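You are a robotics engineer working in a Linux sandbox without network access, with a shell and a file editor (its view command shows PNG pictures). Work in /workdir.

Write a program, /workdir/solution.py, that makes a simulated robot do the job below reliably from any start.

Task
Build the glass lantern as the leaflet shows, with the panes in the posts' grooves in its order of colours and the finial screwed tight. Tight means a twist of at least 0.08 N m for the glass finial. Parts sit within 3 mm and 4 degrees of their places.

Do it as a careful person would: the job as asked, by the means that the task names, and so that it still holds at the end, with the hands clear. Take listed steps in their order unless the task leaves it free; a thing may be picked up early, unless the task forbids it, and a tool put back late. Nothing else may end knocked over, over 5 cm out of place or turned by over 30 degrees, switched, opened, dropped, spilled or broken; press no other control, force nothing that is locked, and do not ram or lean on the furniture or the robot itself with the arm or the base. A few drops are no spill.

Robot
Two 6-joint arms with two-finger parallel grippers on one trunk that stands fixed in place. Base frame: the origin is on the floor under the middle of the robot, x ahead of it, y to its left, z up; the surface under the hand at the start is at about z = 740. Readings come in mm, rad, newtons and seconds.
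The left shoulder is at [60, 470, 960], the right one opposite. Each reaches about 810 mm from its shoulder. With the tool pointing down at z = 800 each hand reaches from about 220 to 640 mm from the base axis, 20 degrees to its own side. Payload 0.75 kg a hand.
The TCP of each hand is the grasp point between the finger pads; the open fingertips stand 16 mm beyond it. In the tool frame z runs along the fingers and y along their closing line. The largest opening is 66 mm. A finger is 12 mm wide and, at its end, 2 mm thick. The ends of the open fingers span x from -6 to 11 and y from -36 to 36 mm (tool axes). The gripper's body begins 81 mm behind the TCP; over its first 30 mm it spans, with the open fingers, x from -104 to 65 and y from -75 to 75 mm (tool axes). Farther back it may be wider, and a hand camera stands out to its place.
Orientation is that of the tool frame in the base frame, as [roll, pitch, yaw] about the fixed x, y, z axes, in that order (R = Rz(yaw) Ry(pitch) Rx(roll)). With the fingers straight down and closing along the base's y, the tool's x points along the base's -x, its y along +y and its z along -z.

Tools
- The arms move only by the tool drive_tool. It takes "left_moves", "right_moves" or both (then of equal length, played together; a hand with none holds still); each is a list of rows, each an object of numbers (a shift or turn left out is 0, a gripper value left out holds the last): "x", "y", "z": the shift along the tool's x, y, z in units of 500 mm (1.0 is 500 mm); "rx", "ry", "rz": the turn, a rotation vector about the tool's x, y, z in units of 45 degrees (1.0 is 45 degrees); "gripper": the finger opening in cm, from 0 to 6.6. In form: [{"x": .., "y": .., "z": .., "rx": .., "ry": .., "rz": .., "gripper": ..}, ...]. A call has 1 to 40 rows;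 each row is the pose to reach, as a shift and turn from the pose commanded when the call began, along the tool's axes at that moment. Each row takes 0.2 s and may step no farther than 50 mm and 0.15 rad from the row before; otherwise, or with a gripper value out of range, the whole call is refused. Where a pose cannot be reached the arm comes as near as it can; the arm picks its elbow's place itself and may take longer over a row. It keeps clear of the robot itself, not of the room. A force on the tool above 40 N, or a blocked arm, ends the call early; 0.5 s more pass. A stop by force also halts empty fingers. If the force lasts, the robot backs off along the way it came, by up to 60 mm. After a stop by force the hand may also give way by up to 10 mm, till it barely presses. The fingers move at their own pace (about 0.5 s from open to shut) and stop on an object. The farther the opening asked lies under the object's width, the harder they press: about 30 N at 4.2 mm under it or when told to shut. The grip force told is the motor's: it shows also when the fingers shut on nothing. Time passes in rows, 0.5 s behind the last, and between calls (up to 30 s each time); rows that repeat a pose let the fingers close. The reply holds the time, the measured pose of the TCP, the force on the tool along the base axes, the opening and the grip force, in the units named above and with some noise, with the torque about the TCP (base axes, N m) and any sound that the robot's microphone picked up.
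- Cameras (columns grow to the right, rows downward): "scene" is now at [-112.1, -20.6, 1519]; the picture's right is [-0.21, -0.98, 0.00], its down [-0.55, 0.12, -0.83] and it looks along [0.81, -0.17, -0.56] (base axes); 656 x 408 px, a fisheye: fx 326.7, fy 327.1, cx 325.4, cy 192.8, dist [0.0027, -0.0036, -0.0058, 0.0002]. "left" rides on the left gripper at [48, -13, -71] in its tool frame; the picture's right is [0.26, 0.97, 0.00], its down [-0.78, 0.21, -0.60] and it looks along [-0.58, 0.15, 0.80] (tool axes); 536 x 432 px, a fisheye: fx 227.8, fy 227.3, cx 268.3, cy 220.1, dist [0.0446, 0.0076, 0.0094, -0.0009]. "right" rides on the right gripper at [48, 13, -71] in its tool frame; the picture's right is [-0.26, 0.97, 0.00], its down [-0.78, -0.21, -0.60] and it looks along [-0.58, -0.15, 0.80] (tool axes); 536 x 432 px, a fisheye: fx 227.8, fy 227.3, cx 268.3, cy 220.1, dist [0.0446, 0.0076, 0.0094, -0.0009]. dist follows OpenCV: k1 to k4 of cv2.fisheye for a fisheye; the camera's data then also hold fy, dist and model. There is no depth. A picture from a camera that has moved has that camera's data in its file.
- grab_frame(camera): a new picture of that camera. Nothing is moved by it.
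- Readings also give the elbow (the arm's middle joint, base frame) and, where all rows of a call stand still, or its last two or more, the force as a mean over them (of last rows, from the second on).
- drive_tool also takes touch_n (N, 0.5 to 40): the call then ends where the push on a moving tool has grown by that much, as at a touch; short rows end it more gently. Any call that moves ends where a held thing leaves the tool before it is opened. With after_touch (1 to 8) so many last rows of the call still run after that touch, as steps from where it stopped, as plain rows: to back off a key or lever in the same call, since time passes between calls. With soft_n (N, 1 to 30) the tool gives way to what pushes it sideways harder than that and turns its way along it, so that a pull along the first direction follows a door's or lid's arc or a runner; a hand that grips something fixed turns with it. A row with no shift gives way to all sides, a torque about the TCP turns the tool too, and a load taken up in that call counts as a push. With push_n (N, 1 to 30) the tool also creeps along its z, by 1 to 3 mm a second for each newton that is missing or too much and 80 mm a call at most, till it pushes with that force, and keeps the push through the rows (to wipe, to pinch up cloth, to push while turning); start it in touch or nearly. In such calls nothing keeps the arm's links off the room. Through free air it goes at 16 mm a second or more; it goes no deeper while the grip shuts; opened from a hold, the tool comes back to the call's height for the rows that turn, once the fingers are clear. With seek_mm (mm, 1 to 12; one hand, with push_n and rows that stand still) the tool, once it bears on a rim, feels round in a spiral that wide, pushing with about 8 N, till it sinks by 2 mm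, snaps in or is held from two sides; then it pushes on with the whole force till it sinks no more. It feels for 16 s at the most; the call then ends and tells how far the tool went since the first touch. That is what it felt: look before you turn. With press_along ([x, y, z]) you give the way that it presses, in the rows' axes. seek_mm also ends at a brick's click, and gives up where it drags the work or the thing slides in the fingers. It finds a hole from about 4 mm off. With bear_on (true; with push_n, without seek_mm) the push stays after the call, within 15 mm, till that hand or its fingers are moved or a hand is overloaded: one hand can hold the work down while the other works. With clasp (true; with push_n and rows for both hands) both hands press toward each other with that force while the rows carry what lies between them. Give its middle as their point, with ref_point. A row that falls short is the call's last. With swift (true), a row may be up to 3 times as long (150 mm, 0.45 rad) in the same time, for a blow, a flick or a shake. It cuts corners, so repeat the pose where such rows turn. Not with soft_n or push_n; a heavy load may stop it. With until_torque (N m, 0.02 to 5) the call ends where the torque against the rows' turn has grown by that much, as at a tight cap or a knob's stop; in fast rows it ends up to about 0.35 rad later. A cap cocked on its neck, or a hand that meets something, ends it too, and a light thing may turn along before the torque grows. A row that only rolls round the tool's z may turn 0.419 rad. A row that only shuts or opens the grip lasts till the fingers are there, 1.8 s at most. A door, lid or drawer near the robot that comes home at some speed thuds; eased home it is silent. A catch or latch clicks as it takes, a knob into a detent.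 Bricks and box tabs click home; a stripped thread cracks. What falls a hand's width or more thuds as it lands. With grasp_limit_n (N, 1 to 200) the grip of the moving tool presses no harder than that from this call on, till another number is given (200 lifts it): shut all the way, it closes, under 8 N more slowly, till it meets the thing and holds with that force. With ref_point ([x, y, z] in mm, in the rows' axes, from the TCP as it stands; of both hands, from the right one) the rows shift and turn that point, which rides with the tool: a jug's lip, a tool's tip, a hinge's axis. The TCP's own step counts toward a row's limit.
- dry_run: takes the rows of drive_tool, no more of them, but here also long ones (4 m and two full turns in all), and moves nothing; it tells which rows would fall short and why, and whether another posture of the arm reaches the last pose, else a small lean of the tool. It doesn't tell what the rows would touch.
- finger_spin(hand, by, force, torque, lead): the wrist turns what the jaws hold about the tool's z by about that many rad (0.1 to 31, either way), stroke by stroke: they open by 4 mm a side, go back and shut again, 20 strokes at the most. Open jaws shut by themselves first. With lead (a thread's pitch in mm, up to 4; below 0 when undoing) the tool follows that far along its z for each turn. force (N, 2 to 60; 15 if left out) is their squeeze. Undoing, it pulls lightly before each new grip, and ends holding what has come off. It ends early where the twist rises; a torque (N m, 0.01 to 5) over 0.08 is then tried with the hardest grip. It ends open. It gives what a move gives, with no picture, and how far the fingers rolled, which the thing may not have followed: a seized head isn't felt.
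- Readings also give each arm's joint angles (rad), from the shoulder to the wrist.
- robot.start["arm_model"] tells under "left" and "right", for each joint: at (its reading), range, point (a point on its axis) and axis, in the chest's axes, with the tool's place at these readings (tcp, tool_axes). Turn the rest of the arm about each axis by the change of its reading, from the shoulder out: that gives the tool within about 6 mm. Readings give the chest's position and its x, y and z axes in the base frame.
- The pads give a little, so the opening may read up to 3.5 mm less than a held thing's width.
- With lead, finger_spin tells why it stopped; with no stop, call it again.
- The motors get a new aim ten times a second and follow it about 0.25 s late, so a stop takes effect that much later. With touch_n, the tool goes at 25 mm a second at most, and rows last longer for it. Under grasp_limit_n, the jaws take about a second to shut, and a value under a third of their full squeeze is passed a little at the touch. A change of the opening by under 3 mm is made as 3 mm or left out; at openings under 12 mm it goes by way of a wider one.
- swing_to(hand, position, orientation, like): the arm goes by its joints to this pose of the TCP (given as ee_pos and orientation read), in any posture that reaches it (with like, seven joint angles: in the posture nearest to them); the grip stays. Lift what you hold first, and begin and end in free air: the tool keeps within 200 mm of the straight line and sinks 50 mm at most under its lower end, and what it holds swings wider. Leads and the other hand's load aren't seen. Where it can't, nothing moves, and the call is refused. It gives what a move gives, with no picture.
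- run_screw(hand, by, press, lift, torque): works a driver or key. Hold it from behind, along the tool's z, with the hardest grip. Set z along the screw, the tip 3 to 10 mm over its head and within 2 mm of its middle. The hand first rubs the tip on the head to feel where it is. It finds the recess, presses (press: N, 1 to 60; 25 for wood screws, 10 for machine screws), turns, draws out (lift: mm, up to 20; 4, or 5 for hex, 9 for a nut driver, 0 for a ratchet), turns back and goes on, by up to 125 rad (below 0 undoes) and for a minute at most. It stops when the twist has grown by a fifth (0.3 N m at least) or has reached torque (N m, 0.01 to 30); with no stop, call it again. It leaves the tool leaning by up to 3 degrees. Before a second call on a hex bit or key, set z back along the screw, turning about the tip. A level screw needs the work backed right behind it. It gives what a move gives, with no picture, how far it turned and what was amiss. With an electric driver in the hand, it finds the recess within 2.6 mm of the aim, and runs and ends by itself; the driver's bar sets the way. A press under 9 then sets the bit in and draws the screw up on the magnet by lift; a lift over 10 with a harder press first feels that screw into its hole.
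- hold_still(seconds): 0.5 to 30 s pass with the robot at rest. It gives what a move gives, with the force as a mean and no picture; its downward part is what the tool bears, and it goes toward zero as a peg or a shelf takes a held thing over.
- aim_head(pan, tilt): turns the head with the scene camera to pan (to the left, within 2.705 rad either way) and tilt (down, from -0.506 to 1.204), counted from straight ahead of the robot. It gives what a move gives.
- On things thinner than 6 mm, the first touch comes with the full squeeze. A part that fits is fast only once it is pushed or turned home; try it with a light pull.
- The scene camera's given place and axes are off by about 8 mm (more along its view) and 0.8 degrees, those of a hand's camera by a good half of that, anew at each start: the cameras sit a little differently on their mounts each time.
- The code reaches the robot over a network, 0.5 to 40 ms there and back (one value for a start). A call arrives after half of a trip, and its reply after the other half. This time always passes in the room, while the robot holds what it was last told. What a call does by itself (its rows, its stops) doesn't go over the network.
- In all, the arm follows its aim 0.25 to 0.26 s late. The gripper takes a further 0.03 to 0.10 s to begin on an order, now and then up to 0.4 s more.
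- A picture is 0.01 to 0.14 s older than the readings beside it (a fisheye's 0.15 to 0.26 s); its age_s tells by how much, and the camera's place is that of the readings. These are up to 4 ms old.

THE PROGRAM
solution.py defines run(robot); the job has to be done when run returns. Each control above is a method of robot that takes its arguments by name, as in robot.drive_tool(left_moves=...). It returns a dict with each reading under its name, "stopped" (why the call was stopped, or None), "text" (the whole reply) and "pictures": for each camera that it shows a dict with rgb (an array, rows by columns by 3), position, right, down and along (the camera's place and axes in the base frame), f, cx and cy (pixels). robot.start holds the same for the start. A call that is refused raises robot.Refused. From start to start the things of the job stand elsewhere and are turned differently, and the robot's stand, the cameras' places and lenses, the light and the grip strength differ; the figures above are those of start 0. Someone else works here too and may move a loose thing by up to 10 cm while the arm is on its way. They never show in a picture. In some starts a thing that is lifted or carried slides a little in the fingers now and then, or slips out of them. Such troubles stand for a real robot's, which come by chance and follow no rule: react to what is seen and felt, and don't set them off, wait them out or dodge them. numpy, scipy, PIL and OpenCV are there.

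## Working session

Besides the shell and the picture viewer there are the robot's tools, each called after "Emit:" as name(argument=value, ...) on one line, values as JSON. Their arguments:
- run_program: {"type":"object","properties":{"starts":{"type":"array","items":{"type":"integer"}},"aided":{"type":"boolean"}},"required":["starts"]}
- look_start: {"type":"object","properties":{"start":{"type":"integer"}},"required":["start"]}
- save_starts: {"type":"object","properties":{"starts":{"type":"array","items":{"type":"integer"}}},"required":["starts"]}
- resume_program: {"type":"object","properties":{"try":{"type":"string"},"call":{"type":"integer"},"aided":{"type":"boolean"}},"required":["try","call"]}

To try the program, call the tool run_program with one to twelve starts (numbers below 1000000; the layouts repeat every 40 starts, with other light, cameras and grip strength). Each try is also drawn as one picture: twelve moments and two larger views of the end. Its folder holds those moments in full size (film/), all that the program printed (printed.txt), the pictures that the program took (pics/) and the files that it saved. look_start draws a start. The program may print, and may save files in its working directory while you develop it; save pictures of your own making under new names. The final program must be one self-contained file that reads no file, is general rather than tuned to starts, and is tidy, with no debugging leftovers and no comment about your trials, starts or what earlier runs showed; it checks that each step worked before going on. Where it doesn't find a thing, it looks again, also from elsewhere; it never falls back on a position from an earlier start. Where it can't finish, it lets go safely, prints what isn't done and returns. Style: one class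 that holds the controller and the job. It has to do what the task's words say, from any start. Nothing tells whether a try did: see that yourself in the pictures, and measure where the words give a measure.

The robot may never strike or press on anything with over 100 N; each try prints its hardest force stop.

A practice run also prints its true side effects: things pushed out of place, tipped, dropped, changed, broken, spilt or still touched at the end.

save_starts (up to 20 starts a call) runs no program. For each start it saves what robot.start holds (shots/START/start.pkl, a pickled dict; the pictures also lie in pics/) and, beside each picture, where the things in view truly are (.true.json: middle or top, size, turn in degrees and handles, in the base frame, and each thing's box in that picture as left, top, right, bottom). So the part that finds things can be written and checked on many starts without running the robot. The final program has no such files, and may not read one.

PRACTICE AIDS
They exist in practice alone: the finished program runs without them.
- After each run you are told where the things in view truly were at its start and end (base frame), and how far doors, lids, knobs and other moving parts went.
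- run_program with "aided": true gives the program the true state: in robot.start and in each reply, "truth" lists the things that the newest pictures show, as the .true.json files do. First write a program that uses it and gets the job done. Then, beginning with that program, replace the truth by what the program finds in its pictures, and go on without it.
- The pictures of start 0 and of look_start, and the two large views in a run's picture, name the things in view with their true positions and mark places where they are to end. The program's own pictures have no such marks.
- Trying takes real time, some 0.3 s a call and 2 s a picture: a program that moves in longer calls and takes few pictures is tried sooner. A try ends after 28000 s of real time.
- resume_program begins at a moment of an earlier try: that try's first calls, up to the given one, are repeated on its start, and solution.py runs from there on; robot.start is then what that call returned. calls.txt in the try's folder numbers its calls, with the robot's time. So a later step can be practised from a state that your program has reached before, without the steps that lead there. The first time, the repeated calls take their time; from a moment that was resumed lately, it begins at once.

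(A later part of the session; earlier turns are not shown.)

```bash
cd /workdir; cat src/d_move.py src/e_plan.py
```

```text
    # ------------------------------------------------------------------ moving

    def angles(self, hand, tool=None):
        """True joint angles: the present ones, or those for a tool pose."""
        if tool is None:
            return self.joints[hand] + self.nodes[f"{hand} arm"].offset
        return inverse(hand, inv(self.pose(f"{hand} shoulder")) @ tool)

    def tool_at(self, hand, q):
        return self.pose(f"{hand} shoulder") @ forward(hand, q)[0]

    def tool(self, hand):
        return self.pose(f"{hand} tool")

    def send(self, hand, commands, grip=None, **options):
        """Plays commanded joint angles as rows."""
        back = inv(forward(hand, self.aim[hand])[0])
        rows = []
        for q in commands:
            step = untwist(back @ forward(hand, q)[0]) / np.repeat((500, np.pi / 4), 3)
            rows.append(dict(zip(("x", "y", "z", "rx", "ry", "rz"), step.tolist())))
            if grip is not None:
                rows[-1]["gripper"] = float(grip) / 10
        stop = self.play(hand, rows, commands[-1], **options)
        if stop:
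            raise Setback(stop)

    def play(self, hand, rows, end, **options):
        stop = self.take(self.robot.drive_tool(**{f"{hand}_moves": rows}, **options))["stopped"]
        self.aim[hand] = self.joints[hand] if stop else end
        return stop

    def roll(self, hand, angle, step, **options):
        """Turns the wrist alone toward an angle, counted clockwise from above.  Tells if a twist stopped it."""
        sign = -SIDE[hand]
        turn = np.clip(angle - sign * self.aim[hand][5], -36 * step, 36 * step)
        turns = np.r_[np.linspace(0, turn, 2 + int(abs(turn) / step))[1:], turn, turn]
        rows = [{"rz": float(t / (np.pi / 4))} for t in turns]
        stop = self.play(hand, rows, self.aim[hand] + sign * turn * np.eye(6)[5], **options)
        if stop and "torque" not in stop:
            raise Setback(stop)
        return bool(stop)

    def drive(self, hand, path, grip=None, free=True, pace=40.0, **options):
        """Follows true joint angles.  Each joint is led by as much as it sticks, so that it gets there."""
        offset = self.nodes[f"{hand} arm"].offset
        at = before = self.joints[hand]
        commands = [self.aim[hand]]
        for q in path:
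            change = q - offset - at
            goal = np.where(np.abs(change) > 0.0008, q - offset - SAG + STICK * np.sign(change), commands[-1])
            at = np.where(np.abs(change) > 0.0008, q - offset, at)
            last, count = commands[-1], 1
            while True:
                tools = [forward(hand, last + (goal - last) * i / count)[0] for i in range(count + 1)]
                steps = np.array([untwist(inv(a) @ b) for a, b in zip(tools, tools[1:])])
                need = max(np.linalg.norm(steps[:, :3], axis=1).max() / pace, np.linalg.norm(steps[:, 3:], axis=1).max() / 0.135)
                if need <= 1:
                    break
                count = max(count + 1, int(count * need))
            commands += [last + (goal - last) * (i + 1) / count for i in range(count)]
        commands = commands[1:] + commands[-1:]
        for start in range(0, len(commands), 40):
            self.send(hand, commands[start:start + 40], grip, **options)
        if free:
            gain = np.clip(0.45 + 5 * np.abs(at - before).max(), 0, 1)
            self.aim[hand] = commands[-1] + gain * (self.joints[hand] - at)

    def line(self, hand, start, end, step=20.0):
        """Joint angles along a straight line between two tool poses."""
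        shift = untwist(inv(start) @ end)
        count = int(max(np.linalg.norm(shift[:3]) / step, np.linalg.norm(shift[3:]) / 0.1)) + 1
        return [self.angles(hand, start @ twist(shift * (i + 1) / count)) for i in range(count)]

    def pushing(self, hand, tool, point, force):
        """The pose to aim at for the soft arm to push with this force at this point while the tool stays."""
        q = self.angles(hand, tool)
        _, points, axes = forward(hand, q)
        return self.tool_at(hand, q + np.cross(axes, point - points) @ force / STIFFNESS)

    def slide(self, hand, end, step=20.0, **options):
        self.drive(hand, self.line(hand, self.tool(hand), end, step), **options)

    def grip(self, hand, opening, **options):
        self.send(hand, [self.aim[hand]] * 3, opening, **options)
        return self.opening[hand]

    def room(self, hand, without=()):
        """The parts that an arm must keep off, and the one that it holds."""
        held = self.family(f"{hand} tool")[1:]
        names = self.parts(list(without) + held)
        cloud = np.concatenate([carry(self.pose(n), self.nodes[n].shape.cloud) for n in names])
        load = [placed(body, self.between(f"{hand} tool", n)) for n in self.parts() if n in held
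                for body in self.nodes[n].shape.solids]
        return SimpleNamespace(cloud=cloud, load=load)

    def clearance(self, hand, q, cloud, bodies):
        """Least distance of bodies on the tool, and of the arm itself, from points and from the table."""
        tool, points, _ = forward(hand, q)
        shoulder = self.pose(f"{hand} shoulder")
        tool, points = shoulder @ tool, carry(shoulder, points)
        near, least = carry(inv(tool), cloud), 60.0
        for body in bodies:
            within = near[((near > body.corners.min(0) - least) & (near < body.corners.max(0) + least)).all(1)]
            if len(within):
                least = min(least, (within @ body.faces[:, :3].T + body.faces[:, 3]).max(1).min())
            least = min(least, (body.corners @ tool[2, :3]).min() + tool[2, 3] - TABLE + 4)
        for a, b in ((points[2], points[3]), (points[3], tool[:3, 3] - 120 * tool[:3, 2])):
            t = np.clip((cloud - a) @ (b - a) / ((b - a) @ (b - a)), 0, 1)
            least = min(least, np.linalg.norm(cloud - a - t[:, None] * (b - a), axis=1).min() - 55, b[2] - TABLE - 55)
        return least

    def travel(self, hand, end, grip=None):
        """Goes to a tool pose through free air: straight in the joints, or else over the top."""
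        room, start = self.room(hand), self.angles(hand)
        low, high = np.array([JOINT_LOW, JOINT_HIGH]) + self.nodes[f"{hand} arm"].offset
        goal = np.clip(self.angles(hand, end), low, high)
        bodies = gripper_solids(hand, self.opening[hand]) + room.load
        needed = min(20, *(self.clearance(hand, q, room.cloud, bodies) - 3 for q in (start, goal)))

        def raised(q, height):
            return np.clip(self.angles(hand, upright(z=height) @ self.tool_at(hand, q)), low, high)

        def drawn_in(q, share):
            return q + share * (self.angles(hand, self.parking(hand)) - q) * (0, 1, 1, 0, 0, 0)

        routes = [[]] + [[raised(start, h), raised(goal, h)] for h in (30, 60, 100, 150)]
        routes += [[raised(start, h), drawn_in(raised(start, h), 0.7), drawn_in(raised(goal, h), 0.7), raised(goal, h)]
                   for h in (60, 150)]
        best, best_gap = None, -np.inf
        for route in routes:
            stops = [start, *route, goal]
            gap = min(self.clearance(hand, a + (b - a) * t, room.cloud, bodies) for a, b in zip(stops, stops[1:])
                      for t in np.linspace(0, 1, 3 + int(np.abs(b - a).max() / 0.05)))
            if gap > best_gap:
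                best, best_gap = stops, gap
            if gap >= needed:
                break
        if best_gap < min(needed, 5):
            raise Setback("there is no free way for the arm")
        self.drive(hand, best[1:], grip)

    def rise_clear(self, hand):
        """Draws the hand straight up until it is free."""
        room = self.room(hand)
        bodies = gripper_solids(hand, self.opening[hand]) + room.load
        for height in range(20, 160, 15):
            end = upright(z=height) @ self.tool(hand)
            if self.clearance(hand, self.angles(hand, end), room.cloud, bodies) > 12:
                break
        self.slide(hand, end, 6)

    def parking(self, hand):
        return upright(260, 470 * SIDE[hand], 1050, -0.87 * SIDE[hand]) @ leaning(0.7)

    def park(self, hand):
        self.travel(hand, self.parking(hand))

    def unfold(self):
        """Takes both arms aside, out of the head's sight."""
        for hand in SIDE:
            self.aim[hand] = self.joints[hand] - SAG
            self.drive(hand, [self.angles(hand, self.parking(hand))], OPEN)
        self.take(self.robot.aim_head(pan=0.0, tilt=0.87))

    # ------------------------------------------------------------------ planning

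    def ease(self, hand, tools, rise=0.0):
        """How far within the joints' ranges each tool pose is, also if raised.  Half a unit is plenty."""
        back = inv(self.pose(f"{hand} shoulder"))
        q = np.array([inverse(hand, back @ upright(z=z) @ tools) for z in {0.0, rise}]) - self.nodes[f"{hand} arm"].offset
        return np.minimum((np.minimum(q - JOINT_LOW, JOINT_HIGH - q) * (3, 4, 1, 3, 1.5, 3)).min((0, -1)), 0.55)

    def rate_grasps(self, hand, name, seats, rise, options=None):
        """How good each grasp is for taking a part from where it is to each of the seats; -1 if out of reach."""
        options = options or self.nodes[name].grasps
        ease = np.minimum(self.ease(hand, self.pose(name) @ options.poses, 35),
                          self.ease(hand, seats[..., None, :, :] @ options.poses, rise))
        return np.where(ease > 0.03, ease - 0.6 * options.cost, -1)

    def plan(self, name, seats, rise, finish=None, base=None, bonus=0.0, options=None, without=()):
        """The best hand, grasp and seat (on the base) with room for the gripper at both ends; None if there is none."""
        options, hands, places = options or self.nodes[name].grasps, list(SIDE), self.pose(base) @ seats
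        if not len(seats):
            return None
        scores = np.array([self.rate_grasps(hand, name, places, rise, options) for hand in hands])
        turns = Rotation.from_matrix(places[:, :3, :3] @ self.pose(name)[:3, :3].T).magnitude()
        merit = np.where(scores > -1, scores + (bonus - 0.01 * turns)[:, None], -np.inf)
        cloud = self.room("left", [*self.family(name), *without]).cloud

        def has_room(hand, tool):
            return self.clearance(hand, self.angles(hand, tool), cloud, gripper_solids(hand, options.opening)) > 4

        for _ in range(400):
            i, j, k = np.unravel_index(merit.argmax(), merit.shape)
            hand, grasp = hands[i], options.poses[k]
            if merit[i, j, k] == -np.inf:
                break
            if not has_room(hand, self.pose(name) @ grasp):
                merit[i, :, k] = -np.inf
            elif has_room(hand, places[j] @ grasp):
                return SimpleNamespace(name=name, hand=hand, grasp=grasp, options=options, seat=seats[j],
                                       finish=finish, score=scores[i, j, k])
            merit[i, j, k] = -np.inf
        return None

    def gaps(self, name, places, others):
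        """How far a part in each of these places would be from the others."""
        cloud = np.concatenate([carry(self.pose(n), self.nodes[n].shape.cloud[::2]) for n in others])
        half = np.abs(self.nodes[name].shape.cloud[:, :2]).max(0)
        own = np.array([(np.abs((cloud - m[:3, 3]) @ m[:3, :2]) - half).max(1).min() for m in places])
        for n in others:
            half = np.abs(self.nodes[n].shape.cloud[:, :2]).max(0)
            own = np.minimum(own, (np.abs(carry(inv(self.pose(n)), places[:, :3, 3])[:, :2]) - half).max(1))
        return own

    def on_table(self, name, places):
        corners = carry(places, square(*np.abs(self.nodes[name].shape.cloud[:, :2]).max(0), 0))
        return (corners[..., 0] > np.polyval(self.front, corners[..., 1])).all(1)

    def choose_stand_place(self):
        """Where the pane stand should be for its panes, and the small parts behind it, to be in reach."""
        stand, home = self.pose("pane stand"), self.pose("stand's home")

        def reach(name):
            plan = self.plan(name, self.pose(name)[None], 35, without=PANES if name == "finial" else ())
            return plan.score if plan else -1

        behind = [n for n in SMALL if self.nodes[n].parent is None and self.pose(n)[0, 3] > home[0, 3]
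                  and self.gaps("pane stand", stand[None], [n])[0] < 120 and reach(n) < -0.2]
        panes = [n for n in PANES if self.nodes[n].parent == "pane stand"]
        way = np.arctan2(*(self.pose("right shoulder")[:2, 3] + np.multiply(SHOULDER[:2], (1, -1)) - stand[:2, 3])[::-1])
        length, turn = grid((35, 70, 105, 140), way + np.array([0, -0.4, 0.4])).T
        places = upright(length * np.cos(turn), length * np.sin(turn)) @ stand
        places = places[self.on_table("pane stand", places) & (self.gaps("pane stand", places, ["post stand"]) > 15)]
        places, merits = np.r_[[stand], places], []
        for place in places:
            with self.imagine("pane stand", place):
                scores = [self.rate_grasps("right", n, self.pose(n)[None], 35).max() for n in panes]
                merits.append(min(0.4, *scores) + sum(min(reach(n) + 0.1, 0) for n in behind))
            if merits[0] > 0.25 - 0.07 * self.pulls:
                return stand
        return places[np.argmax(merits - 0.0005 * np.linalg.norm((places - stand)[:, :2, 3], axis=1))]

    def choose_site(self):
        """Where the plinth should stand for both arms to build on it."""
        x, y, yaw = grid(np.arange(290, 420, 12), np.arange(-120, 80, 12), np.arange(9) * QUARTER / 9).T
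        sites = upright(x, y, TABLE, yaw)
        sites = np.r_[[self.pose("plinth")], sites[self.on_table("plinth", sites)]]

        def loss(name, seats, rise, hand):
            return np.square(0.55 - self.rate_grasps(hand, name, sites[:, None] @ seats, rise).max(-1))

        posts = [loss(name, POST_SEATS, 35, "left") for name in POSTS]
        with self.imagine("pane stand", self.pose("stand's goal")):
            panes = [loss(self.pane(c), PANE_SEATS, 125, "right").reshape(-1, 4, 2).min(2) for c in AROUND]
        total = 0.5 * np.min([sum(posts[i][:, k] for i, k in enumerate(order)) for order in permutations(range(4))], 0)
        total += np.min([sum(panes[i][:, (i + k) % 4] for i in range(4)) for k in range(4)], 0)
        screwing = {hand: np.square(0.55 - self.ease(hand, sites @ upright(z=205) @ leaning(0), 30)) for hand in SIDE}
        total += 3 * np.minimum(*screwing.values()) + 0.4 * screwing["left" if self.pose("finial")[1, 3] > 0 else "right"]
        gaps = self.gaps("plinth", sites, ["post stand", "stand's home", "stand's goal"])
        total += 0.002 * np.maximum(50 - gaps, 0)
        total[0] += 9 * (gaps[0] < 8)
        total[1:] += 0.06 + 9 * (gaps[1:] < 18)
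        total[1:] += 0.08 * sum(self.gaps("plinth", sites[1:], [n]) < 15 for n in LOOSE if self.nodes[n].parent is None)
        return sites[total.argmin()]

    def plan_lay_out(self):
        """The next move that sets the table up for building, if any."""
        if not self.pulls:
            self.nodes["stand's home"].pose = self.pose("pane stand")
        goal = self.nodes["stand's goal"].pose = self.choose_stand_place()
        site = self.nodes["site"].pose = self.choose_site()
        pull, move = not np.allclose(goal, self.pose("pane stand")), not np.allclose(site, self.pose("plinth"))
        plans = []
        for name in LOOSE:
            if self.nodes[name].parent is None and (
                    self.gaps("plinth", site[None], [name])[0] < (45 if name == "finial" else 15 if move else 0)
                    or pull and self.gaps("pane stand", goal[None], [name])[0] < 25):
                plans.append(self.plan_aside(name))
        if move:
            plans.append(self.plan("plinth", site @ QUARTERS, 30, self.set_down))
        if pull:
            edges = np.array([self.nodes[n].pose @ upright(yaw=np.pi * ((self.nodes[n].pose[0, 3] > 0) == (self.nodes[n].pose[0, 0] > 0)))
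                              for n in PANES if self.nodes[n].parent == "pane stand"])
            plans.append(self.plan("pane stand", goal[None], 35, self.drag, options=held_at(self.grasps["pulling"], edges)))
        if not (move or pull) and (plan := self.plan_loose("finial")) and plan.finish == self.set_down and plan.score > 0.25:
            plans.append(plan)
        return next(filter(None, plans), None)

    def plan_return(self):
        """A push that takes the pane stand back to where it stood, if it is far from there."""
        way = untwist(self.between("pane stand", "stand's home"))
        if not self.pulls or np.linalg.norm(way[:2]) < 25 and abs(way[5]) < 0.25:
            return None
        faces = QUARTERS @ upright((-108, -60, -108, -60))
        faces = faces[[(faces[:, :2, 0] @ way[:2]).argmax()]]
        return self.plan("pane stand", self.pose("stand's home")[None], 35, self.drag, options=held_at(self.grasps["pushing"], faces))

    def plan_aside(self, name, least=-9.0):
        """Takes a loose part to a free place from where it can be fitted with at least this ease."""
        x, y, yaw = grid(np.arange(280, 510, 25), np.arange(-400, 401, 25), np.arange(4) * QUARTER).T
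        places = upright(x, y, TABLE, yaw)
        gaps = np.minimum(self.gaps(name, places, [*self.parts([name]), *PLACES]), self.gaps(name, places, ["site"]) - 45)
        steep = self.nodes[name].grasps.poses[self.nodes[name].grasps.cost < 0.02]
        seats = self.pose("site") @ SEATS[name][:, None]
        use = np.max([np.minimum(self.ease(hand, places[:, None] @ steep).max(1), self.ease(hand, seats @ steep, 30).max())
                      for hand in SIDE], 0)
        keep = self.on_table(name, upright(-15) @ places) & (gaps > 20) & (use > least)
        return self.plan(name, places[keep], 30, self.set_down, bonus=(use + 0.003 * np.minimum(gaps, 50))[keep])

    def plan_loose(self, name):
        """Fits the tea light, the roof or the finial, by way of a better place if need be."""
        finish, options = (self.start_thread, self.grasps["screwing"]) if name == "finial" else (self.insert, None)
        plan = self.plan(name, SEATS[name], 30, finish, "plinth", options=options)
        return plan if plan and plan.score > 0.2 else self.plan_aside(name, 0.27) or plan or self.plan_aside(name)

    def socket(self, post):
        return np.linalg.norm(POST_SEATS[:, :2, 3] - self.nodes[post].pose[:2, 3], axis=1).argmin()

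    def is_fitted(self, post):
        return post in self.seated and abs(wrap(heading(self.nodes[post].pose) - self.socket(post) * QUARTER)) < 0.7

    def plan_post(self):
        """The post to fit next: the hardest one of the best pairing of posts and sockets.

        One that cannot be turned the right way in one go is first set in a socket any way round."""
        posts = [n for n in POSTS if not self.is_fitted(n)]
        posts = [n for n in posts if n in self.seated][:1] or posts
        sockets = sorted(set(range(4)) - {self.socket(n) for n in POSTS if n in self.seated and n not in posts})
        seats = self.pose("plinth") @ POST_SEATS
        score = {name: np.max([self.rate_grasps(hand, name, seats, 35) for hand in SIDE], (0, -1)) for name in posts}
        pairings = [list(zip(posts, order)) for order in permutations(sockets)]
        for pairs in sorted(pairings, key=lambda pairs: sum((0.55 - score[name][k]) ** 2 for name, k in pairs)):
            for name, k in sorted(pairs, key=lambda pair: score[pair[0]][pair[1]]):
                plan = self.plan(name, POST_SEATS[[k]], 35, self.insert, "plinth")
                if plan and plan.score > max(min(score[name][k] - 0.1, 0.3), 0.1):
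                    return plan
        seats = (POST_SEATS[sockets, None] @ QUARTERS).reshape(-1, 4, 4)
        return next(filter(None, (self.plan(name, seats, 35, self.insert, "plinth") for name in posts)), None)

    def pane(self, colour):
        return next(name for name in PANES if self.nodes[name].colour == colour)

    def plan_pane(self):
        """The next pane in the leaflet's order.  The first one's side is chosen to suit them all."""
        def plan_for(colour, turn):
            seats = PANE_SEATS.reshape(4, 2, 4, 4)[(AROUND.index(colour) + turn) % 4]
            return self.plan(self.pane(colour), seats, 125, self.glaze, "plinth")

        def loss(turn):
            return sum((0.55 - plan.score) ** 2 if plan else 9 for plan in (plan_for(c, turn) for c in AROUND))

        if not self.seated & set(PANES):
            self.turn = min(range(4), key=loss)
        return plan_for(next(c for c in FITTING if self.pane(c) not in self.seated), self.turn)

    def next_plan(self):
        """What to take next and what to do with it, in the leaflet's order; None if it is out of reach."""
        if not self.seated & set(POSTS) and (plan := self.plan_lay_out()):
            return plan
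        self.nodes["site"].pose = self.pose("plinth")
        if "tea light" not in self.seated:
            return self.plan_loose("tea light")
        if not all(map(self.is_fitted, POSTS)):
            return self.plan_post()
        if not self.seated >= set(PANES):
            return self.plan_pane()
        if self.nodes["finial"].parent == "roof":
            return self.plan("finial", self.pose("finial")[None], 30, self.tighten, options=self.grasps["screwing"])
        finial = self.plan_loose("finial")
        if finial and finial.finish == self.set_down:
            return finial
        return self.plan_return() or (finial if "roof" in self.seated else self.plan_loose("roof"))
```

```bash
cd /workdir; cat src/f_find.py src/h_job.py
```

```text
    # ------------------------------------------------------------------ finding

    def survey(self):
        """Finds the table's edge and all parts, and tells the panes' colours and the posts' grooves."""
        views = [self.picture("scene")]
        self.read_front(views[0])
        for name in LARGE:
            if self.search(name, views):
                self.match(views[0], self.family(name), 1.0)
        views += [self.look(hand) for hand in SIDE]
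        for name in LARGE + SMALL:
            if not self.nodes[name].found:
                self.locate(name, views)
        self.read_colours(views + [self.inspect("right", "pane stand", 0.0)])
        views = [self.inspect("left", "post stand", side) for side in (-0.7, 0.7)]
        for name in POSTS:
            self.read_grooves(views, name)

    def report_votes(self, *a):
        pass

    def peer(self, hand, point, towards):
        """Looks down at a point on the table, roughly along a heading."""
        yaw, tilt, distance = grid(towards + np.linspace(-0.4, 0.4, 5), (0.3, 0.5, 0.7), (140, 180, 220)).T
        tools = upright(*point, TABLE + 100, yaw) @ leaning(tilt) @ upright(z=-distance)
        merit = self.ease(hand, tools) - 0.002 * distance - 0.3 * np.abs(yaw - towards) - 0.1 * tilt
        self.call_in(hand)
        self.travel(hand, tools[np.where(tools[:, 2, 3] > TABLE + 200, merit, -np.inf).argmax()])
        return self.look(hand, *[n for n in SMALL if self.nodes[n].found and self.nodes[n].parent is None])

    def inspect(self, hand, name, side):
        """Looks at a stand from above its front, and from this far round to the side."""
        stand = self.pose(name)
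        view = self.peer(hand, stand[:2, 3], wrap(heading(stand) - QUARTER, np.pi) + side)
        if not view.seen[name]:
            self.doubtful.add(name)
            raise Setback(f"the {name} is not seen where it should be")
        return view

    def locate(self, name, views):
        """Searches for a part in these pictures, then in more from all over the table."""
        spots = [(600, -250), (600, 250), (380, 200), (380, -200), (620, -30), (620, 30)]
        while not self.search(name, views):
            if not spots:
                raise Setback(f"the {name} cannot be found")
            x, y = spots.pop(0)
            hand = "left" if y > 0 else "right"
            views.append(self.peer(hand, (x, y), np.arctan2(y - SIDE[hand] * SHOULDER[1], x - SHOULDER[0])))

    def read_front(self, view):
        """The table's front edge as a line x(y): the middle one of the lines through its steps from dark to bright."""
        xs, ys = np.arange(170, 330, 2.0), np.arange(-400, 401, 40.0)
        at = pixels(view, project(view, carry(inv(view.pose), grid(xs, ys, (TABLE,)))))
        tone = view.rgb[at].mean(1).reshape(len(xs), -1)
        edge = xs[2:-2][(tone[4:] - tone[:-4]).argmax(0)]
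        slope = np.median((edge[10:] - edge[:-10]) / (ys[10:] - ys[:-10]))
        self.front = (slope, np.median(edge - slope * ys))

    def read_colours(self, views):
        votes = np.zeros((4, 4))
        for view, (i, name) in product(views, enumerate(PANES)):
            pose = inv(view.pose) @ self.pose(name)
            at = pixels(view, project(view, carry(pose, self.marks(view, [name], pose).paint["glass"])))
            votes[i] += [view.colours[colour][at].sum() for colour in AROUND]
        best = max(permutations(range(4)), key=lambda order: votes[range(4), order].sum())
        for name, k in zip(PANES, best):
            self.nodes[name].colour = AROUND[k]
        self.report_votes(votes)

    def read_grooves(self, views, name):
        """Turns a post's model so that its grooves lie where the top shows notches.  Tells if it had to."""
        node, notches = self.nodes[name], np.zeros(4)
        kept = node.pose
        for view in views:
            best, pose = 0, None
            for quarter in QUARTERS:
                node.pose = kept @ quarter
                prior = inv(view.pose) @ self.pose(name)
                marks = self.marks(view, [name], prior)
                fit = self.fit(view, marks, prior, self.doubt(view.camera, name))
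                if fit and len(marks.points) * (fit.quality - 0.4) > best:
                    best, pose = len(marks.points) * (fit.quality - 0.4), prior @ twist(fit.shift) @ inv(quarter)
            if pose is None or hidden(view.pose[:3, 3], carry(view.pose @ pose, square(9, 9, POST_LENGTH)), view.robot, 0).any():
                continue
            spots = np.r_[square(5.5, 5.5, POST_LENGTH)[None], carry(QUARTERS, square(0.7, 1, POST_LENGTH, 6.5))]
            tones = np.log(view.rgb[pixels(view, project(view, carry(pose, spots)))] + 10)
            notches += np.linalg.norm(tones[1:] - np.median(tones[0], axis=0), axis=2).mean(1) ** 0.5
        turn = (notches + np.roll(notches, -1)).argmax()
        self.note("grooves", name, notches * 10, turn)
        node.pose = kept @ QUARTERS[turn]
        return turn > 0

    def find(self, hand, *names):
        """Measures parts with the hand's camera."""
        view = self.last_view = self.look(hand, *names)
        for name in names:
            if not view.seen[name]:
                self.doubtful.add(name)
                raise Setback(f"the {name} is not seen where it should be")
        return view

    def review(self):
        """Looks the table over afresh, with both arms aside, and searches for what is not where it was."""
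        loose = [n for n in LARGE + SMALL if self.nodes[n].parent is None]
        views = [self.look(camera, *[n for n in loose if self.nodes[n].found]) for camera in ("scene", *SIDE)]
        for name in loose:
            seen = [view.seen.get(name) for view in views]
            if name in self.doubtful or seen.count(True) < seen.count(False):
                self.locate(name, views + [self.last_view] * (name in self.doubtful and self.last_view is not None))
        self.doubtful.clear()

    # ------------------------------------------------------------------ the job

    def recover(self):
        """Gets the hands clear after a setback and finds out where things are now."""
        plan = self.held
        if plan and self.grip(plan.hand, 0) < plan.options.width - 3:
            self.held = None
            self.note("DROP", plan.name, self.pose(plan.name)[:3, 3])
            self.reset(plan.name, *plan.origin, (2, 2, 0.5, 0.02, 0.02, 0.03))
            self.doubtful.add(plan.name)
        for hand in SIDE:
            if not self.is_parked(hand):
                if not (self.held and self.held.hand == hand):
                    self.grip(hand, min(self.opening[hand] + 20, OPEN))
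                self.rise_clear(hand)
                self.park(hand)
        self.review()

    def step(self):
        """Takes the next part and does with it what is planned."""
        plan = self.held or self.next_plan()
        if plan is None:
            raise Setback("the next part is out of reach")
        self.note("PLAN", plan.name, plan.finish.__name__, plan.hand, plan.score, np.arccos(np.clip(-plan.grasp[2, 2], -1, 1)), plan.seat[:3, 3])
        if not self.held:
            self.take_hold(plan)
        plan.finish(plan)

    def persist(self, action):
        """Does something, and tries again after setbacks.  Tells whether it got done."""
        for attempt in range(5):
            try:
                if attempt:
                    self.recover()
                action()
                return True
            except (Setback, self.robot.Refused) as trouble:
                self.note("SETBACK", trouble)
                print(f"Setback: {trouble}")
        return False

    def build(self):
        self.enter_parts()
        going = self.persist(self.unfold) and self.persist(self.survey)
        for _ in range(40):
            if going and "finial" not in self.seated:
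                going = self.persist(self.step)
        self.persist(self.recover)
        missing = [n for n in ("tea light", *POSTS, *PANES, "roof", "finial") if n not in self.seated]
        print("Not done: " + ", ".join(missing) if missing else "The lantern is built.")
```

```bash
cd /workdir; cat src/g_handle.py
```

```text
    # ------------------------------------------------------------------ handling

    def is_parked(self, hand):
        return np.linalg.norm((self.tool(hand) - self.parking(hand))[:3, 3]) < 80

    def call_in(self, hand):
        """Makes way for a hand."""
        for other in SIDE:
            if other != hand and not self.is_parked(other):
                self.park(other)

    def take_hold(self, plan):
        """Brings the fingers to a part as planned, by sight, and closes them on it."""
        hand, name, options = plan.hand, plan.name, plan.options

        def goal(height):
            return upright(z=height) @ self.pose(name) @ plan.grasp

        self.call_in(hand)
        self.travel(hand, goal(35) @ upright(z=-50), options.opening)
        view = self.find(hand, name)
        if name in POSTS and self.read_grooves([view], name):
            raise Setback(f"the grooves of {name} face another way")
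        self.slide(hand, goal(32), 10)
        self.find(hand, name)
        self.slide(hand, goal(0), 10)
        for _ in range(3):
            self.find(hand, name)
            if np.abs((self.tool(hand) - goal(0))[:3, 3]).max() < 1.5:
                break
            self.slide(hand, goal(0))
        self.note("pick", name, untwist(inv(goal(0)) @ self.tool(hand)))
        if options.width:
            self.clasp(hand, name, options.width)

    def clasp(self, hand, name, width):
        self.grip(hand, 0)
        self.note("width", self.opening[hand], self.reading[f"{hand}_grip_force"])
        if not width - 4 < self.opening[hand] < width + 2:
            raise Setback(f"the fingers did not close on the {name}")

    def lift(self, plan):
        """Lifts the part between the fingers clear, unless it is in the air already."""
        hand, name = plan.hand, plan.name
        if not self.held:
            plan.origin = self.nodes[name].parent, self.nodes[name].pose
            self.held = plan
            self.seated.discard(name)
            self.attach(name, f"{hand} tool")
            self.loosen(name, (1, 1, 0.5, 0.015, 0.015, 0.02))
            self.slide(hand, upright(z=125 if name in PANES and plan.origin[0] == "plinth" else 35) @ self.tool(hand), 5)
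            self.check_hold(hand, name, 1.5)

    def note(self, *a):
        pass

    def check_hold(self, hand, name, play):
        """Measures a part in the hand, where it may have slid by about so much."""
        self.loosen(name, np.multiply(play, (1, 1, 1, 0.012, 0.012, 0.012)))
        self.find(hand, name)

    def steer(self, hand, name, poses, step=1.5, forces=None, **options):
        """Moves the held part through these poses, pushing at its foot with a force at each."""
        tools = [pose @ self.between(name, f"{hand} tool") for pose in poses]
        if forces is not None:
            tools = [self.pushing(hand, tool, pose[:3, 3], force) for tool, pose, force in zip(tools, poses, forces)]
        tools.insert(0, self.tool(hand))
        self.drive(hand, [q for a, b in zip(tools, tools[1:]) for q in self.line(hand, a, b, step)], **options)

    def bring(self, hand, name, pose):
        self.travel(hand, pose @ self.between(name, f"{hand} tool"))
        self.check_hold(hand, name, 0.7)

    def release(self, plan, parent):
        """Lets go of a part that stands on the table or the parent, and draws the hand away."""
        self.attach(plan.name, parent)
        self.held = None
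        self.grip(plan.hand, plan.options.opening)
        self.loosen(plan.name, (1, 1, 1.5, 0.02, 0.02, 0.02))
        self.slide(plan.hand, upright(z=35) @ self.tool(plan.hand), 6)

    def ground(self, name):
        """Takes in that a part rests on the table."""
        x, y, yaw = *self.pose(name)[:2, 3], heading(self.pose(name))
        self.observe(None, name, upright(x, y, TABLE, yaw), (1e3, 1e3, 0.2, 0.001, 0.001, 1e3))

    def set_down(self, plan):
        """Carries a part to another place on the table."""
        hand, name = plan.hand, plan.name
        self.lift(plan)
        self.bring(hand, name, upright(z=25) @ plan.seat)
        self.steer(hand, name, [upright(z=4) @ plan.seat], 10)
        self.steer(hand, name, [upright(z=-3) @ plan.seat], free=False)
        self.release(plan, None)
        self.ground(name)
        self.find(hand, name)

    def drag(self, plan):
        """Slides the pane stand over the table: pulled by a pane, or pushed with the fingertips."""
        hand, name = plan.hand, plan.name
        if not self.pulls:
            self.nodes["stand's home"].pose = self.pose(name)
        self.pulls += bool(plan.options.width)
        self.attach(name, f"{hand} tool")
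        try:
            self.steer(hand, name, [plan.seat], 4, free=False, touch_n=25)
        finally:
            self.attach(name, None)
            self.loosen(name, (5, 5, 5, 0.03, 0.03, 0.08))
            self.ground(name)
        self.grip(hand, plan.options.opening)
        self.slide(hand, upright(z=15) @ self.tool(hand) @ upright(z=-50), 8)
        self.find(hand, name)

    def watch(self, hand, name, play):
        """Measures a held part against the lantern, which may have been nudged."""
        self.loosen("plinth", np.multiply(play, (1, 1, 0, 0, 0, 0.01)))
        self.loosen(name, np.multiply(play, (1, 1, 1, 0.012, 0.012, 0.012)))
        if name == "roof":
            self.look("left" if hand == "right" else "right", name, *POSTS)
        self.find(hand, name)

    def miss(self, name, seat):
        """How far a part is from its seat in the plinth's frame: shift and turn."""
        return untwist(inv(seat) @ self.between("plinth", name))

    def dock(self, hand, name, seat, fit, corner):
        """Sets the held part in a close fit.  Tells whether it went in.

        It is tipped so that one corner dips first, and that corner is stroked against the wall
        of the fit, a little lower each time, until the rest drops in too."""
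        way, down = np.array([np.cos(corner), np.sin(corner), 0]), np.array([0, 0, -1.0])

        def at(aside, dip, share=1.0):
            turn = share * fit.tilt * np.cross((0, 0, 1), way)
            return self.pose("plinth") @ seat @ frame(aside * way + (0, 0, fit.depth + share * fit.tilt * fit.radius - dip), turn)

        for dip in (-9, -3):
            self.steer(hand, name, [at(fit.off, dip)], 8)
            self.watch(hand, name, 0.1)
        self.note("dock", name, untwist(inv(at(fit.off, -3)) @ self.pose(name)))
        push = fit.push * (self.pose("plinth") @ seat)[:3, :3] @ way
        strokes = [stroke for dip in (1.0, 2.2, 3.4, 4.6) for stroke in ((at(fit.off, dip), 0 * push), (at(fit.on, dip), push))]
        poses, forces = zip(*strokes, (at(fit.on / 2, 6), push + down))
        self.steer(hand, name, poses, 2.0, forces, free=False)
        self.note("swept", self.miss(name, seat))
        self.watch(hand, name, 1.0)
        miss = self.miss(name, seat)
        self.note("seen", miss)
        if miss[2] > fit.depth - fit.caught or np.hypot(*miss[:2]) > 5:
            return False
        self.steer(hand, name, [at(0, min(fit.depth, 6), 0), at(0, fit.depth, 0)], 2.0, [0.5 * down, 2.5 * down], free=False)
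        self.note("home", self.miss(name, seat))
        return self.miss(name, seat)[2] < 3

    def thread(self, hand, name, seat, side):
        """Feeds the held pane into the grooves of two posts and down.  Tells whether it went in.

        The posts rock in their sockets.  One lower corner goes down between them and finds the first
        groove by a sideways wiggle; that post is pushed out till the other corner can follow."""
        top, half = POST_LENGTH - TENON, PANE_WIDTH / 2
        posts = [n for n in POSTS if abs((inv(seat) @ self.nodes[n].pose)[1, 3]) < SOCKET]

        def go(*stops, step=1.5, **options):
            """Moves the leading corner through stops (out, aside, dip, lean); tells if both posts stand upright."""
            self.steer(hand, name, [self.pose("plinth") @ seat @ frame((side * out, aside, top - dip), (0, side * lean, 0))
                                    @ upright(-side * half) for out, aside, dip, lean in stops], step, **options)
            self.loosen(name, (0.5, 0.3, 0.5, 0.003, 0.01, 0.003))
            for post in posts:
                self.loosen(post, (0.2, 0.2, 0, 0.015, 0.015, 0.015))
            view = self.look(hand, name, *posts)
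            tops = np.array([(inv(seat) @ self.nodes[n].pose @ upright(z=POST_LENGTH))[0, 3] for n in posts])
            self.note("go", stops[-1], self.miss(name, seat), tops, [view.seen[n] for n in (name, *posts)])
            return not any((np.abs(tops - self.miss(name, seat)[0]) > SOCKET + 3.5) & (np.abs(tops) > SOCKET + 2.5))

        go((28, 0, -8, 0.2), step=8)
        go((28, 0, 8, 0.2), step=4)
        go((35, 0, 8, 0.2), (36, 3, 8, 0.2), (37, -3, 8, 0.2), (37, 3, 8, 0.2), (38, 0, 8, 0.2), (44, 0, 8, 0.17))
        go((45, 0, 9, 0), (half, 0, 11, 0))
        for reach in (3, 4, 5):
            if go((half, reach, 13, 0), (half, -reach, 15, 0), (half, reach, 17, 0), (half, 0, 20, 0)):
                break
        for dip in (65, 108):
            if not go((half, 0, dip, 0), step=4, touch_n=12):
                return False
        self.steer(hand, name, [self.pose("plinth") @ seat], 1.5, [(0, 0, -2.0)], free=False)
        self.note("home", self.miss(name, seat))
        return self.miss(name, seat)[2] < 3

    def settle(self, plan):
        """Lets go of a part in its seat and checks it there."""
        self.release(plan, "plinth")
        self.find(plan.hand, plan.name)
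        miss = self.miss(plan.name, plan.seat)
        self.note("seated", plan.name, miss)
        if miss[2] > 3 or np.hypot(*miss[:2]) > 4:
            raise Setback(f"the {plan.name} is not in its seat")
        self.seated.add(plan.name)
        self.reset(plan.name, "plinth", plan.seat, (0.7, 0.7, 0.3, 0.015, 0.015, 0.02))

    def insert(self, plan):
        """Sets the tea light, a post or the roof in its seat."""
        hand, name, seat = plan.hand, plan.name, plan.seat
        fit = FITS["post" if name in POSTS else name]
        self.lift(plan)
        self.bring(hand, name, self.pose("plinth") @ seat @ upright(z=fit.depth + 25))
        corners = np.arange(0.5, 4) * QUARTER
        turns = fit.tilt * np.c_[-np.sin(corners), np.cos(corners), 0 * corners]
        ease = self.ease(hand, self.pose("plinth") @ seat @ frame((0, 0, fit.depth), turns) @ plan.grasp)
        for corner in np.tile(corners[np.argsort(-ease)[:2]], 3):
            if self.dock(hand, name, seat, fit, corner):
                return self.settle(plan)
            self.slide(hand, upright(z=12) @ self.tool(hand), 4)
            self.check_hold(hand, name, 0.7)
        raise Setback(f"the {name} does not go in")

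    def glaze(self, plan):
        """Sets a pane between two posts."""
        hand, name, seat = plan.hand, plan.name, plan.seat
        above, sides = seat @ upright(z=POST_LENGTH - TENON + 25), np.array([1, -1])
        self.lift(plan)
        self.bring(hand, name, self.pose("plinth") @ above)
        ease = self.ease(hand, self.pose("plinth") @ seat @ frame((0, 0, 125), np.outer(sides, (0, 0.2, 0))) @ plan.grasp)
        for side in np.tile(sides[np.argsort(-ease)], 2):
            self.note("side", side)
            self.straighten_posts()
            if self.thread(hand, name, seat, side):
                self.straighten_posts()
                return self.settle(plan)
            self.steer(hand, name, [self.pose("plinth") @ above], 6)
        raise Setback(f"the {self.nodes[name].colour} pane does not go in")

    def straighten_posts(self):
        """Takes in that the posts right themselves when let be."""
        for name in POSTS:
            self.reset(name, "plinth", POST_SEATS[self.socket(name)], (0.5, 0.5, 0.2, 0.008, 0.008, 0.02))

    def finial_offset(self, hand):
        """Measures how far the finial is from its home on the roof."""
        self.loosen("roof", (0.5, 0.5, 0.3, 0.003, 0.003, 0.01))
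        self.loosen("finial", (0.3, 0.3, 0.7, 0.005, 0.005, 0))
        self.find(hand, "roof", "finial")
        offset = self.between("roof", "finial")[:3, 3] - (0, 0, FINIAL_HOME)
        self.note("finial", offset, self.between("plinth", "roof")[:3, 3])
        return offset

    def screw(self, hand, step):
        """Bears lightly on the finial and turns it by one stroke.  Tells if the twist stopped that."""
        tool = self.tool(hand)
        self.slide(hand, self.pushing(hand, tool, tool[:3, 3], (0, 0, -3.0)), free=False)
        return self.roll(hand, STROKE, step, until_torque=TWIST)

    def start_thread(self, plan):
        """Sets the finial on the stud and turns it, and lets go only when it has taken."""
        hand, name = plan.hand, plan.name

        def lower(height, step, **options):
            self.steer(hand, name, [self.pose("roof") @ upright(z=FINIAL_HOME + height, yaw=heading(self.between("roof", name)))],
                       step, **options)
            return self.finial_offset(hand)

        self.lift(plan)
        self.bring(hand, name, self.pose("plinth") @ plan.seat @ upright(z=35))
        self.roll(hand, -STROKE, 0.4)
        for _ in range(4):
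            for height in (28, THREAD + 10, THREAD + 4):
                lower(height, 4)
            if np.hypot(*lower(THREAD - 1, 1, free=False)[:2]) < 2.5:
                self.screw(hand, 0.16)
                offset = self.finial_offset(hand)
                if np.hypot(*offset[:2]) < 2 and offset[2] < THREAD + 0.5:
                    self.attach(name, "roof")
                    self.held = None
                    return self.tighten(plan)
                self.roll(hand, -STROKE, 0.16)
        raise Setback("the finial does not take the thread")

    def tighten(self, plan):
        """Screws the finial on until the twist stops two strokes running, the second a slow one."""
        hand, name, stops = plan.hand, plan.name, 0
        for _ in range(14):
            self.grip(hand, plan.options.opening)
            self.roll(hand, -STROKE, 0.4)
            for _ in range(2):
                self.finial_offset(hand)
                yaw = heading(self.tool(hand) @ inv(plan.options.poses[0]))
                goal = upright(*self.pose(name)[:3, 3], yaw) @ plan.options.poses[0]
                if np.abs((self.tool(hand) - goal)[:3, 3]).max() < 1.5:
                    break
                self.slide(hand, goal)
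            self.clasp(hand, name, plan.options.width)
            stops = stops + 1 if self.screw(hand, 0.04 if stops else 0.16) else 0
            self.loosen("plinth", (0.3, 0.3, 0, 0, 0, 0.04 if stops else 0.003))
            if stops == 2:
                self.release(plan, "roof")
                if self.finial_offset(hand)[2] > 2.5:
                    raise Setback("the finial is stuck above its seat")
                return self.seated.add(name)
        raise Setback("the finial does not get tight")
```

```bash
cd /workdir; cat dev/dbg.py dev/xc.py dev/x12.py dev/mk.sh dev/res.sh dev/lg.sh dev/ed.py; ls dev runs | head -150
```

```text
import pickle, time, traceback
np.set_printoptions(precision=1, suppress=True, linewidth=200)
class Spy:
    def __init__(s, robot, b):
        s._r, s._b, s.start, s.Refused = robot, b, robot.start, robot.Refused
    def __getattr__(s, n):
        def call(**kw):
            r = getattr(s._r, n)(**kw); b = s._b; b.calls += 1
            if 'truth' in r and r['truth']: b.truth = r['truth']
            if n == 'grab_frame': b.rgb = r['pictures'][kw['camera']]['rgb']; b.data = r['pictures'][kw['camera']]
            elif r.get('stopped') or any(k in kw for k in ('push_n','touch_n','lead','until_torque')) or any(w in r['text'] for w in ('short','ound','slid')):
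                t = r['text']; b.say('REPLY', n, {k: v for k, v in kw.items() if 'moves' not in k}, r.get('stopped'), '|', ' '.join(l for l in t.split('\n') if not l.startswith(('clock','left_','right_','chest','head')))[:500])
            return r
        return call
class Dbg(LanternBuilder):
    def __init__(s, robot):
        s.calls = 0; s.f = open('dbg.txt', 'w'); s.n = 0; s.truth = []; s.notes = []
        super().__init__(Spy(robot, s))
    def say(s, *a): print(f'[{s.calls} {s.reading["clock"]:.0f}s]', *a, file=s.f, flush=True)
    def report(s, v, n, m, ft, seen):
        s.notes.append(f"{n} {len(m.points)} q{ft.quality:.2f} c{ft.colour:.2f} s{ft.surprise:.0f}{'' if seen else ' NO'}")
    def report_search(s, n, g, sc): s.say('search', n, g[0], round(sc[0], 2))
    def report_votes(s, v): s.say('votes', v.round().astype(int).tolist())
    def note(s, *a): s.say('NOTE', *[np.r_[x[:3], np.degrees(x[3:])] if isinstance(x, np.ndarray) and x.shape == (6,) else round(x, 2) if isinstance(x, float) else x for x in a], 'F', *[s.force(h) for h in SIDE if np.linalg.norm((s.tool(h) - s.parking(h))[:3, 3]) > 80])
    def picture(s, camera):
        v = super().picture(camera); v.data = s.data; s.n += 1; v.n = s.n
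        v.before = pickle.dumps(dict(nodes={k: SimpleNamespace(**{**vars(n), 'shape': None, 'grasps': None}) for k, n in s.nodes.items()}, cov=s.cov, joints=s.joints, opening=s.opening))
        return v
    def look(s, camera, *w, **k):
        v = super().look(camera, *w, **k); s.show(v); return v
    def show(s, v):
        s.say('look', v.n, v.camera, ', '.join(s.notes)); s.notes = []
        pts = [project(v, carry(P, s.marks(v, [n], P).points)) for n in s.parts() for P in [s.between(v.camera, n)]]
        pickle.dump(dict(data=v.data, camera=v.camera, before=v.before, pts=np.concatenate(pts), truth=s.truth, poses={n: s.pose(n) for n in s.nodes}), open(f'v{v.n:03d}.pkl', 'wb'))
    def send(s, hand, commands, *a, **k):
        try: super().send(hand, commands, *a, **k)
        finally: s.log.append((s.calls, hand, commands[-1], s.joints[hand], s.reading[hand + '_ft_force'], s.reading[hand + '_wrist_torque'], s.opening[hand]))
    def rel(s, base, name):
        d = untwist(s.between(base, name)); return np.r_[d[:3], np.degrees(d[3:])]
    def tr(s, key):
        return [(t['centre'], t['yaw'], t['tilt']) for t in s.truth if key in t['name']]
    def force(s, h): return np.array(s.reading[h + '_ft_force'])
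    def dump(s):
        pickle.dump({k: {a: SimpleNamespace(**{**vars(n), 'shape': None, 'grasps': None}) for a, n in v.items()} if k == 'nodes' else v for k, v in vars(s).items() if k not in ('robot', 'f', 'rgb', 'data', 'log', 'reading', 'dock', 'last_view', 'shapes', 'grasps')}, open(f'state{s.calls}.pkl', 'wb')); s.say('DUMP', s.calls)
    def step(s):
        if not s.held: s.dump()
        super().step()
    def load(s, path):
        vars(s).update(pickle.load(open('/workdir/runs/' + path, 'rb')))
        s.shapes, s.grasps = make_shapes(), make_grasps()
        for n, node in s.nodes.items():
            kind = PLACES.get(n) or (n if n in s.shapes else n.split()[0])
            node.shape, node.grasps = s.shapes.get(kind), s.grasps.get(kind)
def run(robot):
    b = Dbg(robot); b.log = []
    try: job(b)
    except Exception: b.say(traceback.format_exc()); print(traceback.format_exc()[-120:])
    pickle.dump(b.log, open('log.pkl', 'wb'))
def aim_at(h, p, dist, az, tilt):
    R = upright(yaw=az) @ leaning(tilt); return frame(np.array(p) - dist * R[:3, 2]) @ R
def azim(h, p): return np.arctan2(p[1] - 470 * SIDE[h], p[0] - 60)
def deg(d): return np.r_[d[:3], np.degrees(d[3:])]
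def grooves(b, h):
    v = b.picture(h)
    for n in POSTS:
        base = b.nodes[n].pose.copy(); q = []
        for k in range(4):
            b.nodes[n].pose = base @ upright(yaw=k * QUARTER)
            pr = b.between(h, n); f = b.fit(v, b.marks(v, [n], pr), pr, b.doubt(h, n)); q.append(f.quality if f else 0)
        b.nodes[n].pose = base @ upright(yaw=int(np.argmax(q)) * QUARTER)
        b.say(n, np.round(np.array(q) * 100), b.pose(n)[:3, 3], np.degrees(heading(b.pose(n))))
    b.show(v)
def job(b): b.build()
#!/bin/bash
cd /workdir; cat src/[a-z]_*.py dev/dbg.py $1 > solution.py; python -m py_compile solution.py && wc -l solution.py
#!/bin/bash
# res.sh RUN CALL xN.py
cd /workdir; dev/mk.sh "dev/xc.py dev/$3"; echo "RESUME='$1/state$2.pkl'" >> solution.py
#!/bin/bash
grep -v " look " /workdir/runs/$1/dbg.txt | grep -v "'touch_n': 12} None" | sed 's/array//g; s/np.True_/T/g; s/np.False_/F/g; s/True/T/g; s/NOTE //; s/  */ /g; s/\[ /[/g' | cut -c1-${2:-170}
def sub(p,*pairs):
    p='/workdir/'+p; s=open(p).read()
    for a,b in pairs:
        assert s.count(a)==1,(p,a,s.count(a)); s=s.replace(a,b)
    open(p,'w').write(s)
def between(p,start,end,text):
    p='/workdir/'+p; s=open(p).read(); assert s.count(start)==1,(start,s.count(start)); i=s.index(start); j=s.index(end,i+1) if end else len(s)
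    open(p,'w').write(s[:i]+text+s[j:])
dev:
a1.py
a2.py
a3.py
a4.py
a5.py
a6.py
a7.py
a8.py
a9.py
b1.py
b2.py
b3.py
b4.py
b5.py
ba.py
base.py
dbg.py
dk.py
e1.py
e2.py
e3.py
ed.py
fing.py
g1.py
g2.py
g3.py
h1.py
k1.py
lay.py
layouts.json
lg.sh
mk.sh
mock.py
montage.py
o1.py
o2.py
o3.py
off.py
p1.py
p2.py
p3.py
p3s.sh
p4.py
p5.py
plot.py
q1.py
q2.py
q3.py
q4.py
res.sh
rv.py
s1.py
s2.py
s3.py
sf.py
sh.py
shm.py
t1.py
tab.py
tr.py
vis.py
x1.py
x10.py
x11.py
x12.py
x2.py
x3.py
x4.py
x5.py
x6.py
x7.py
x8.py
x9.py
xc.py
z1.py

runs:
003_start3
004_start3
005_start3
005_start43
007_start45
007_start49
007_start56
007_start58
007_start59
007_start60
007_start67
007_start71
007_start77
007_start79
007_start81
007_start82
008_start3
009_start3
009_start49
010_start3
010_start49
011_start3
011_start49
012_start3
012_start49
013_start45
013_start47
013_start67
013_start70
014_start47
015_start47
015_start87
016_start45
016_start47
016_start53
016_start61
017_start45
017_start53
018_start45
018_start47
018_start53
018_start61
019_start45
019_start53
019_start61
020_start45
021_start53
022_start53
023_start53
024_start53
026_start200
026_start204
026_start209
026_start213
```

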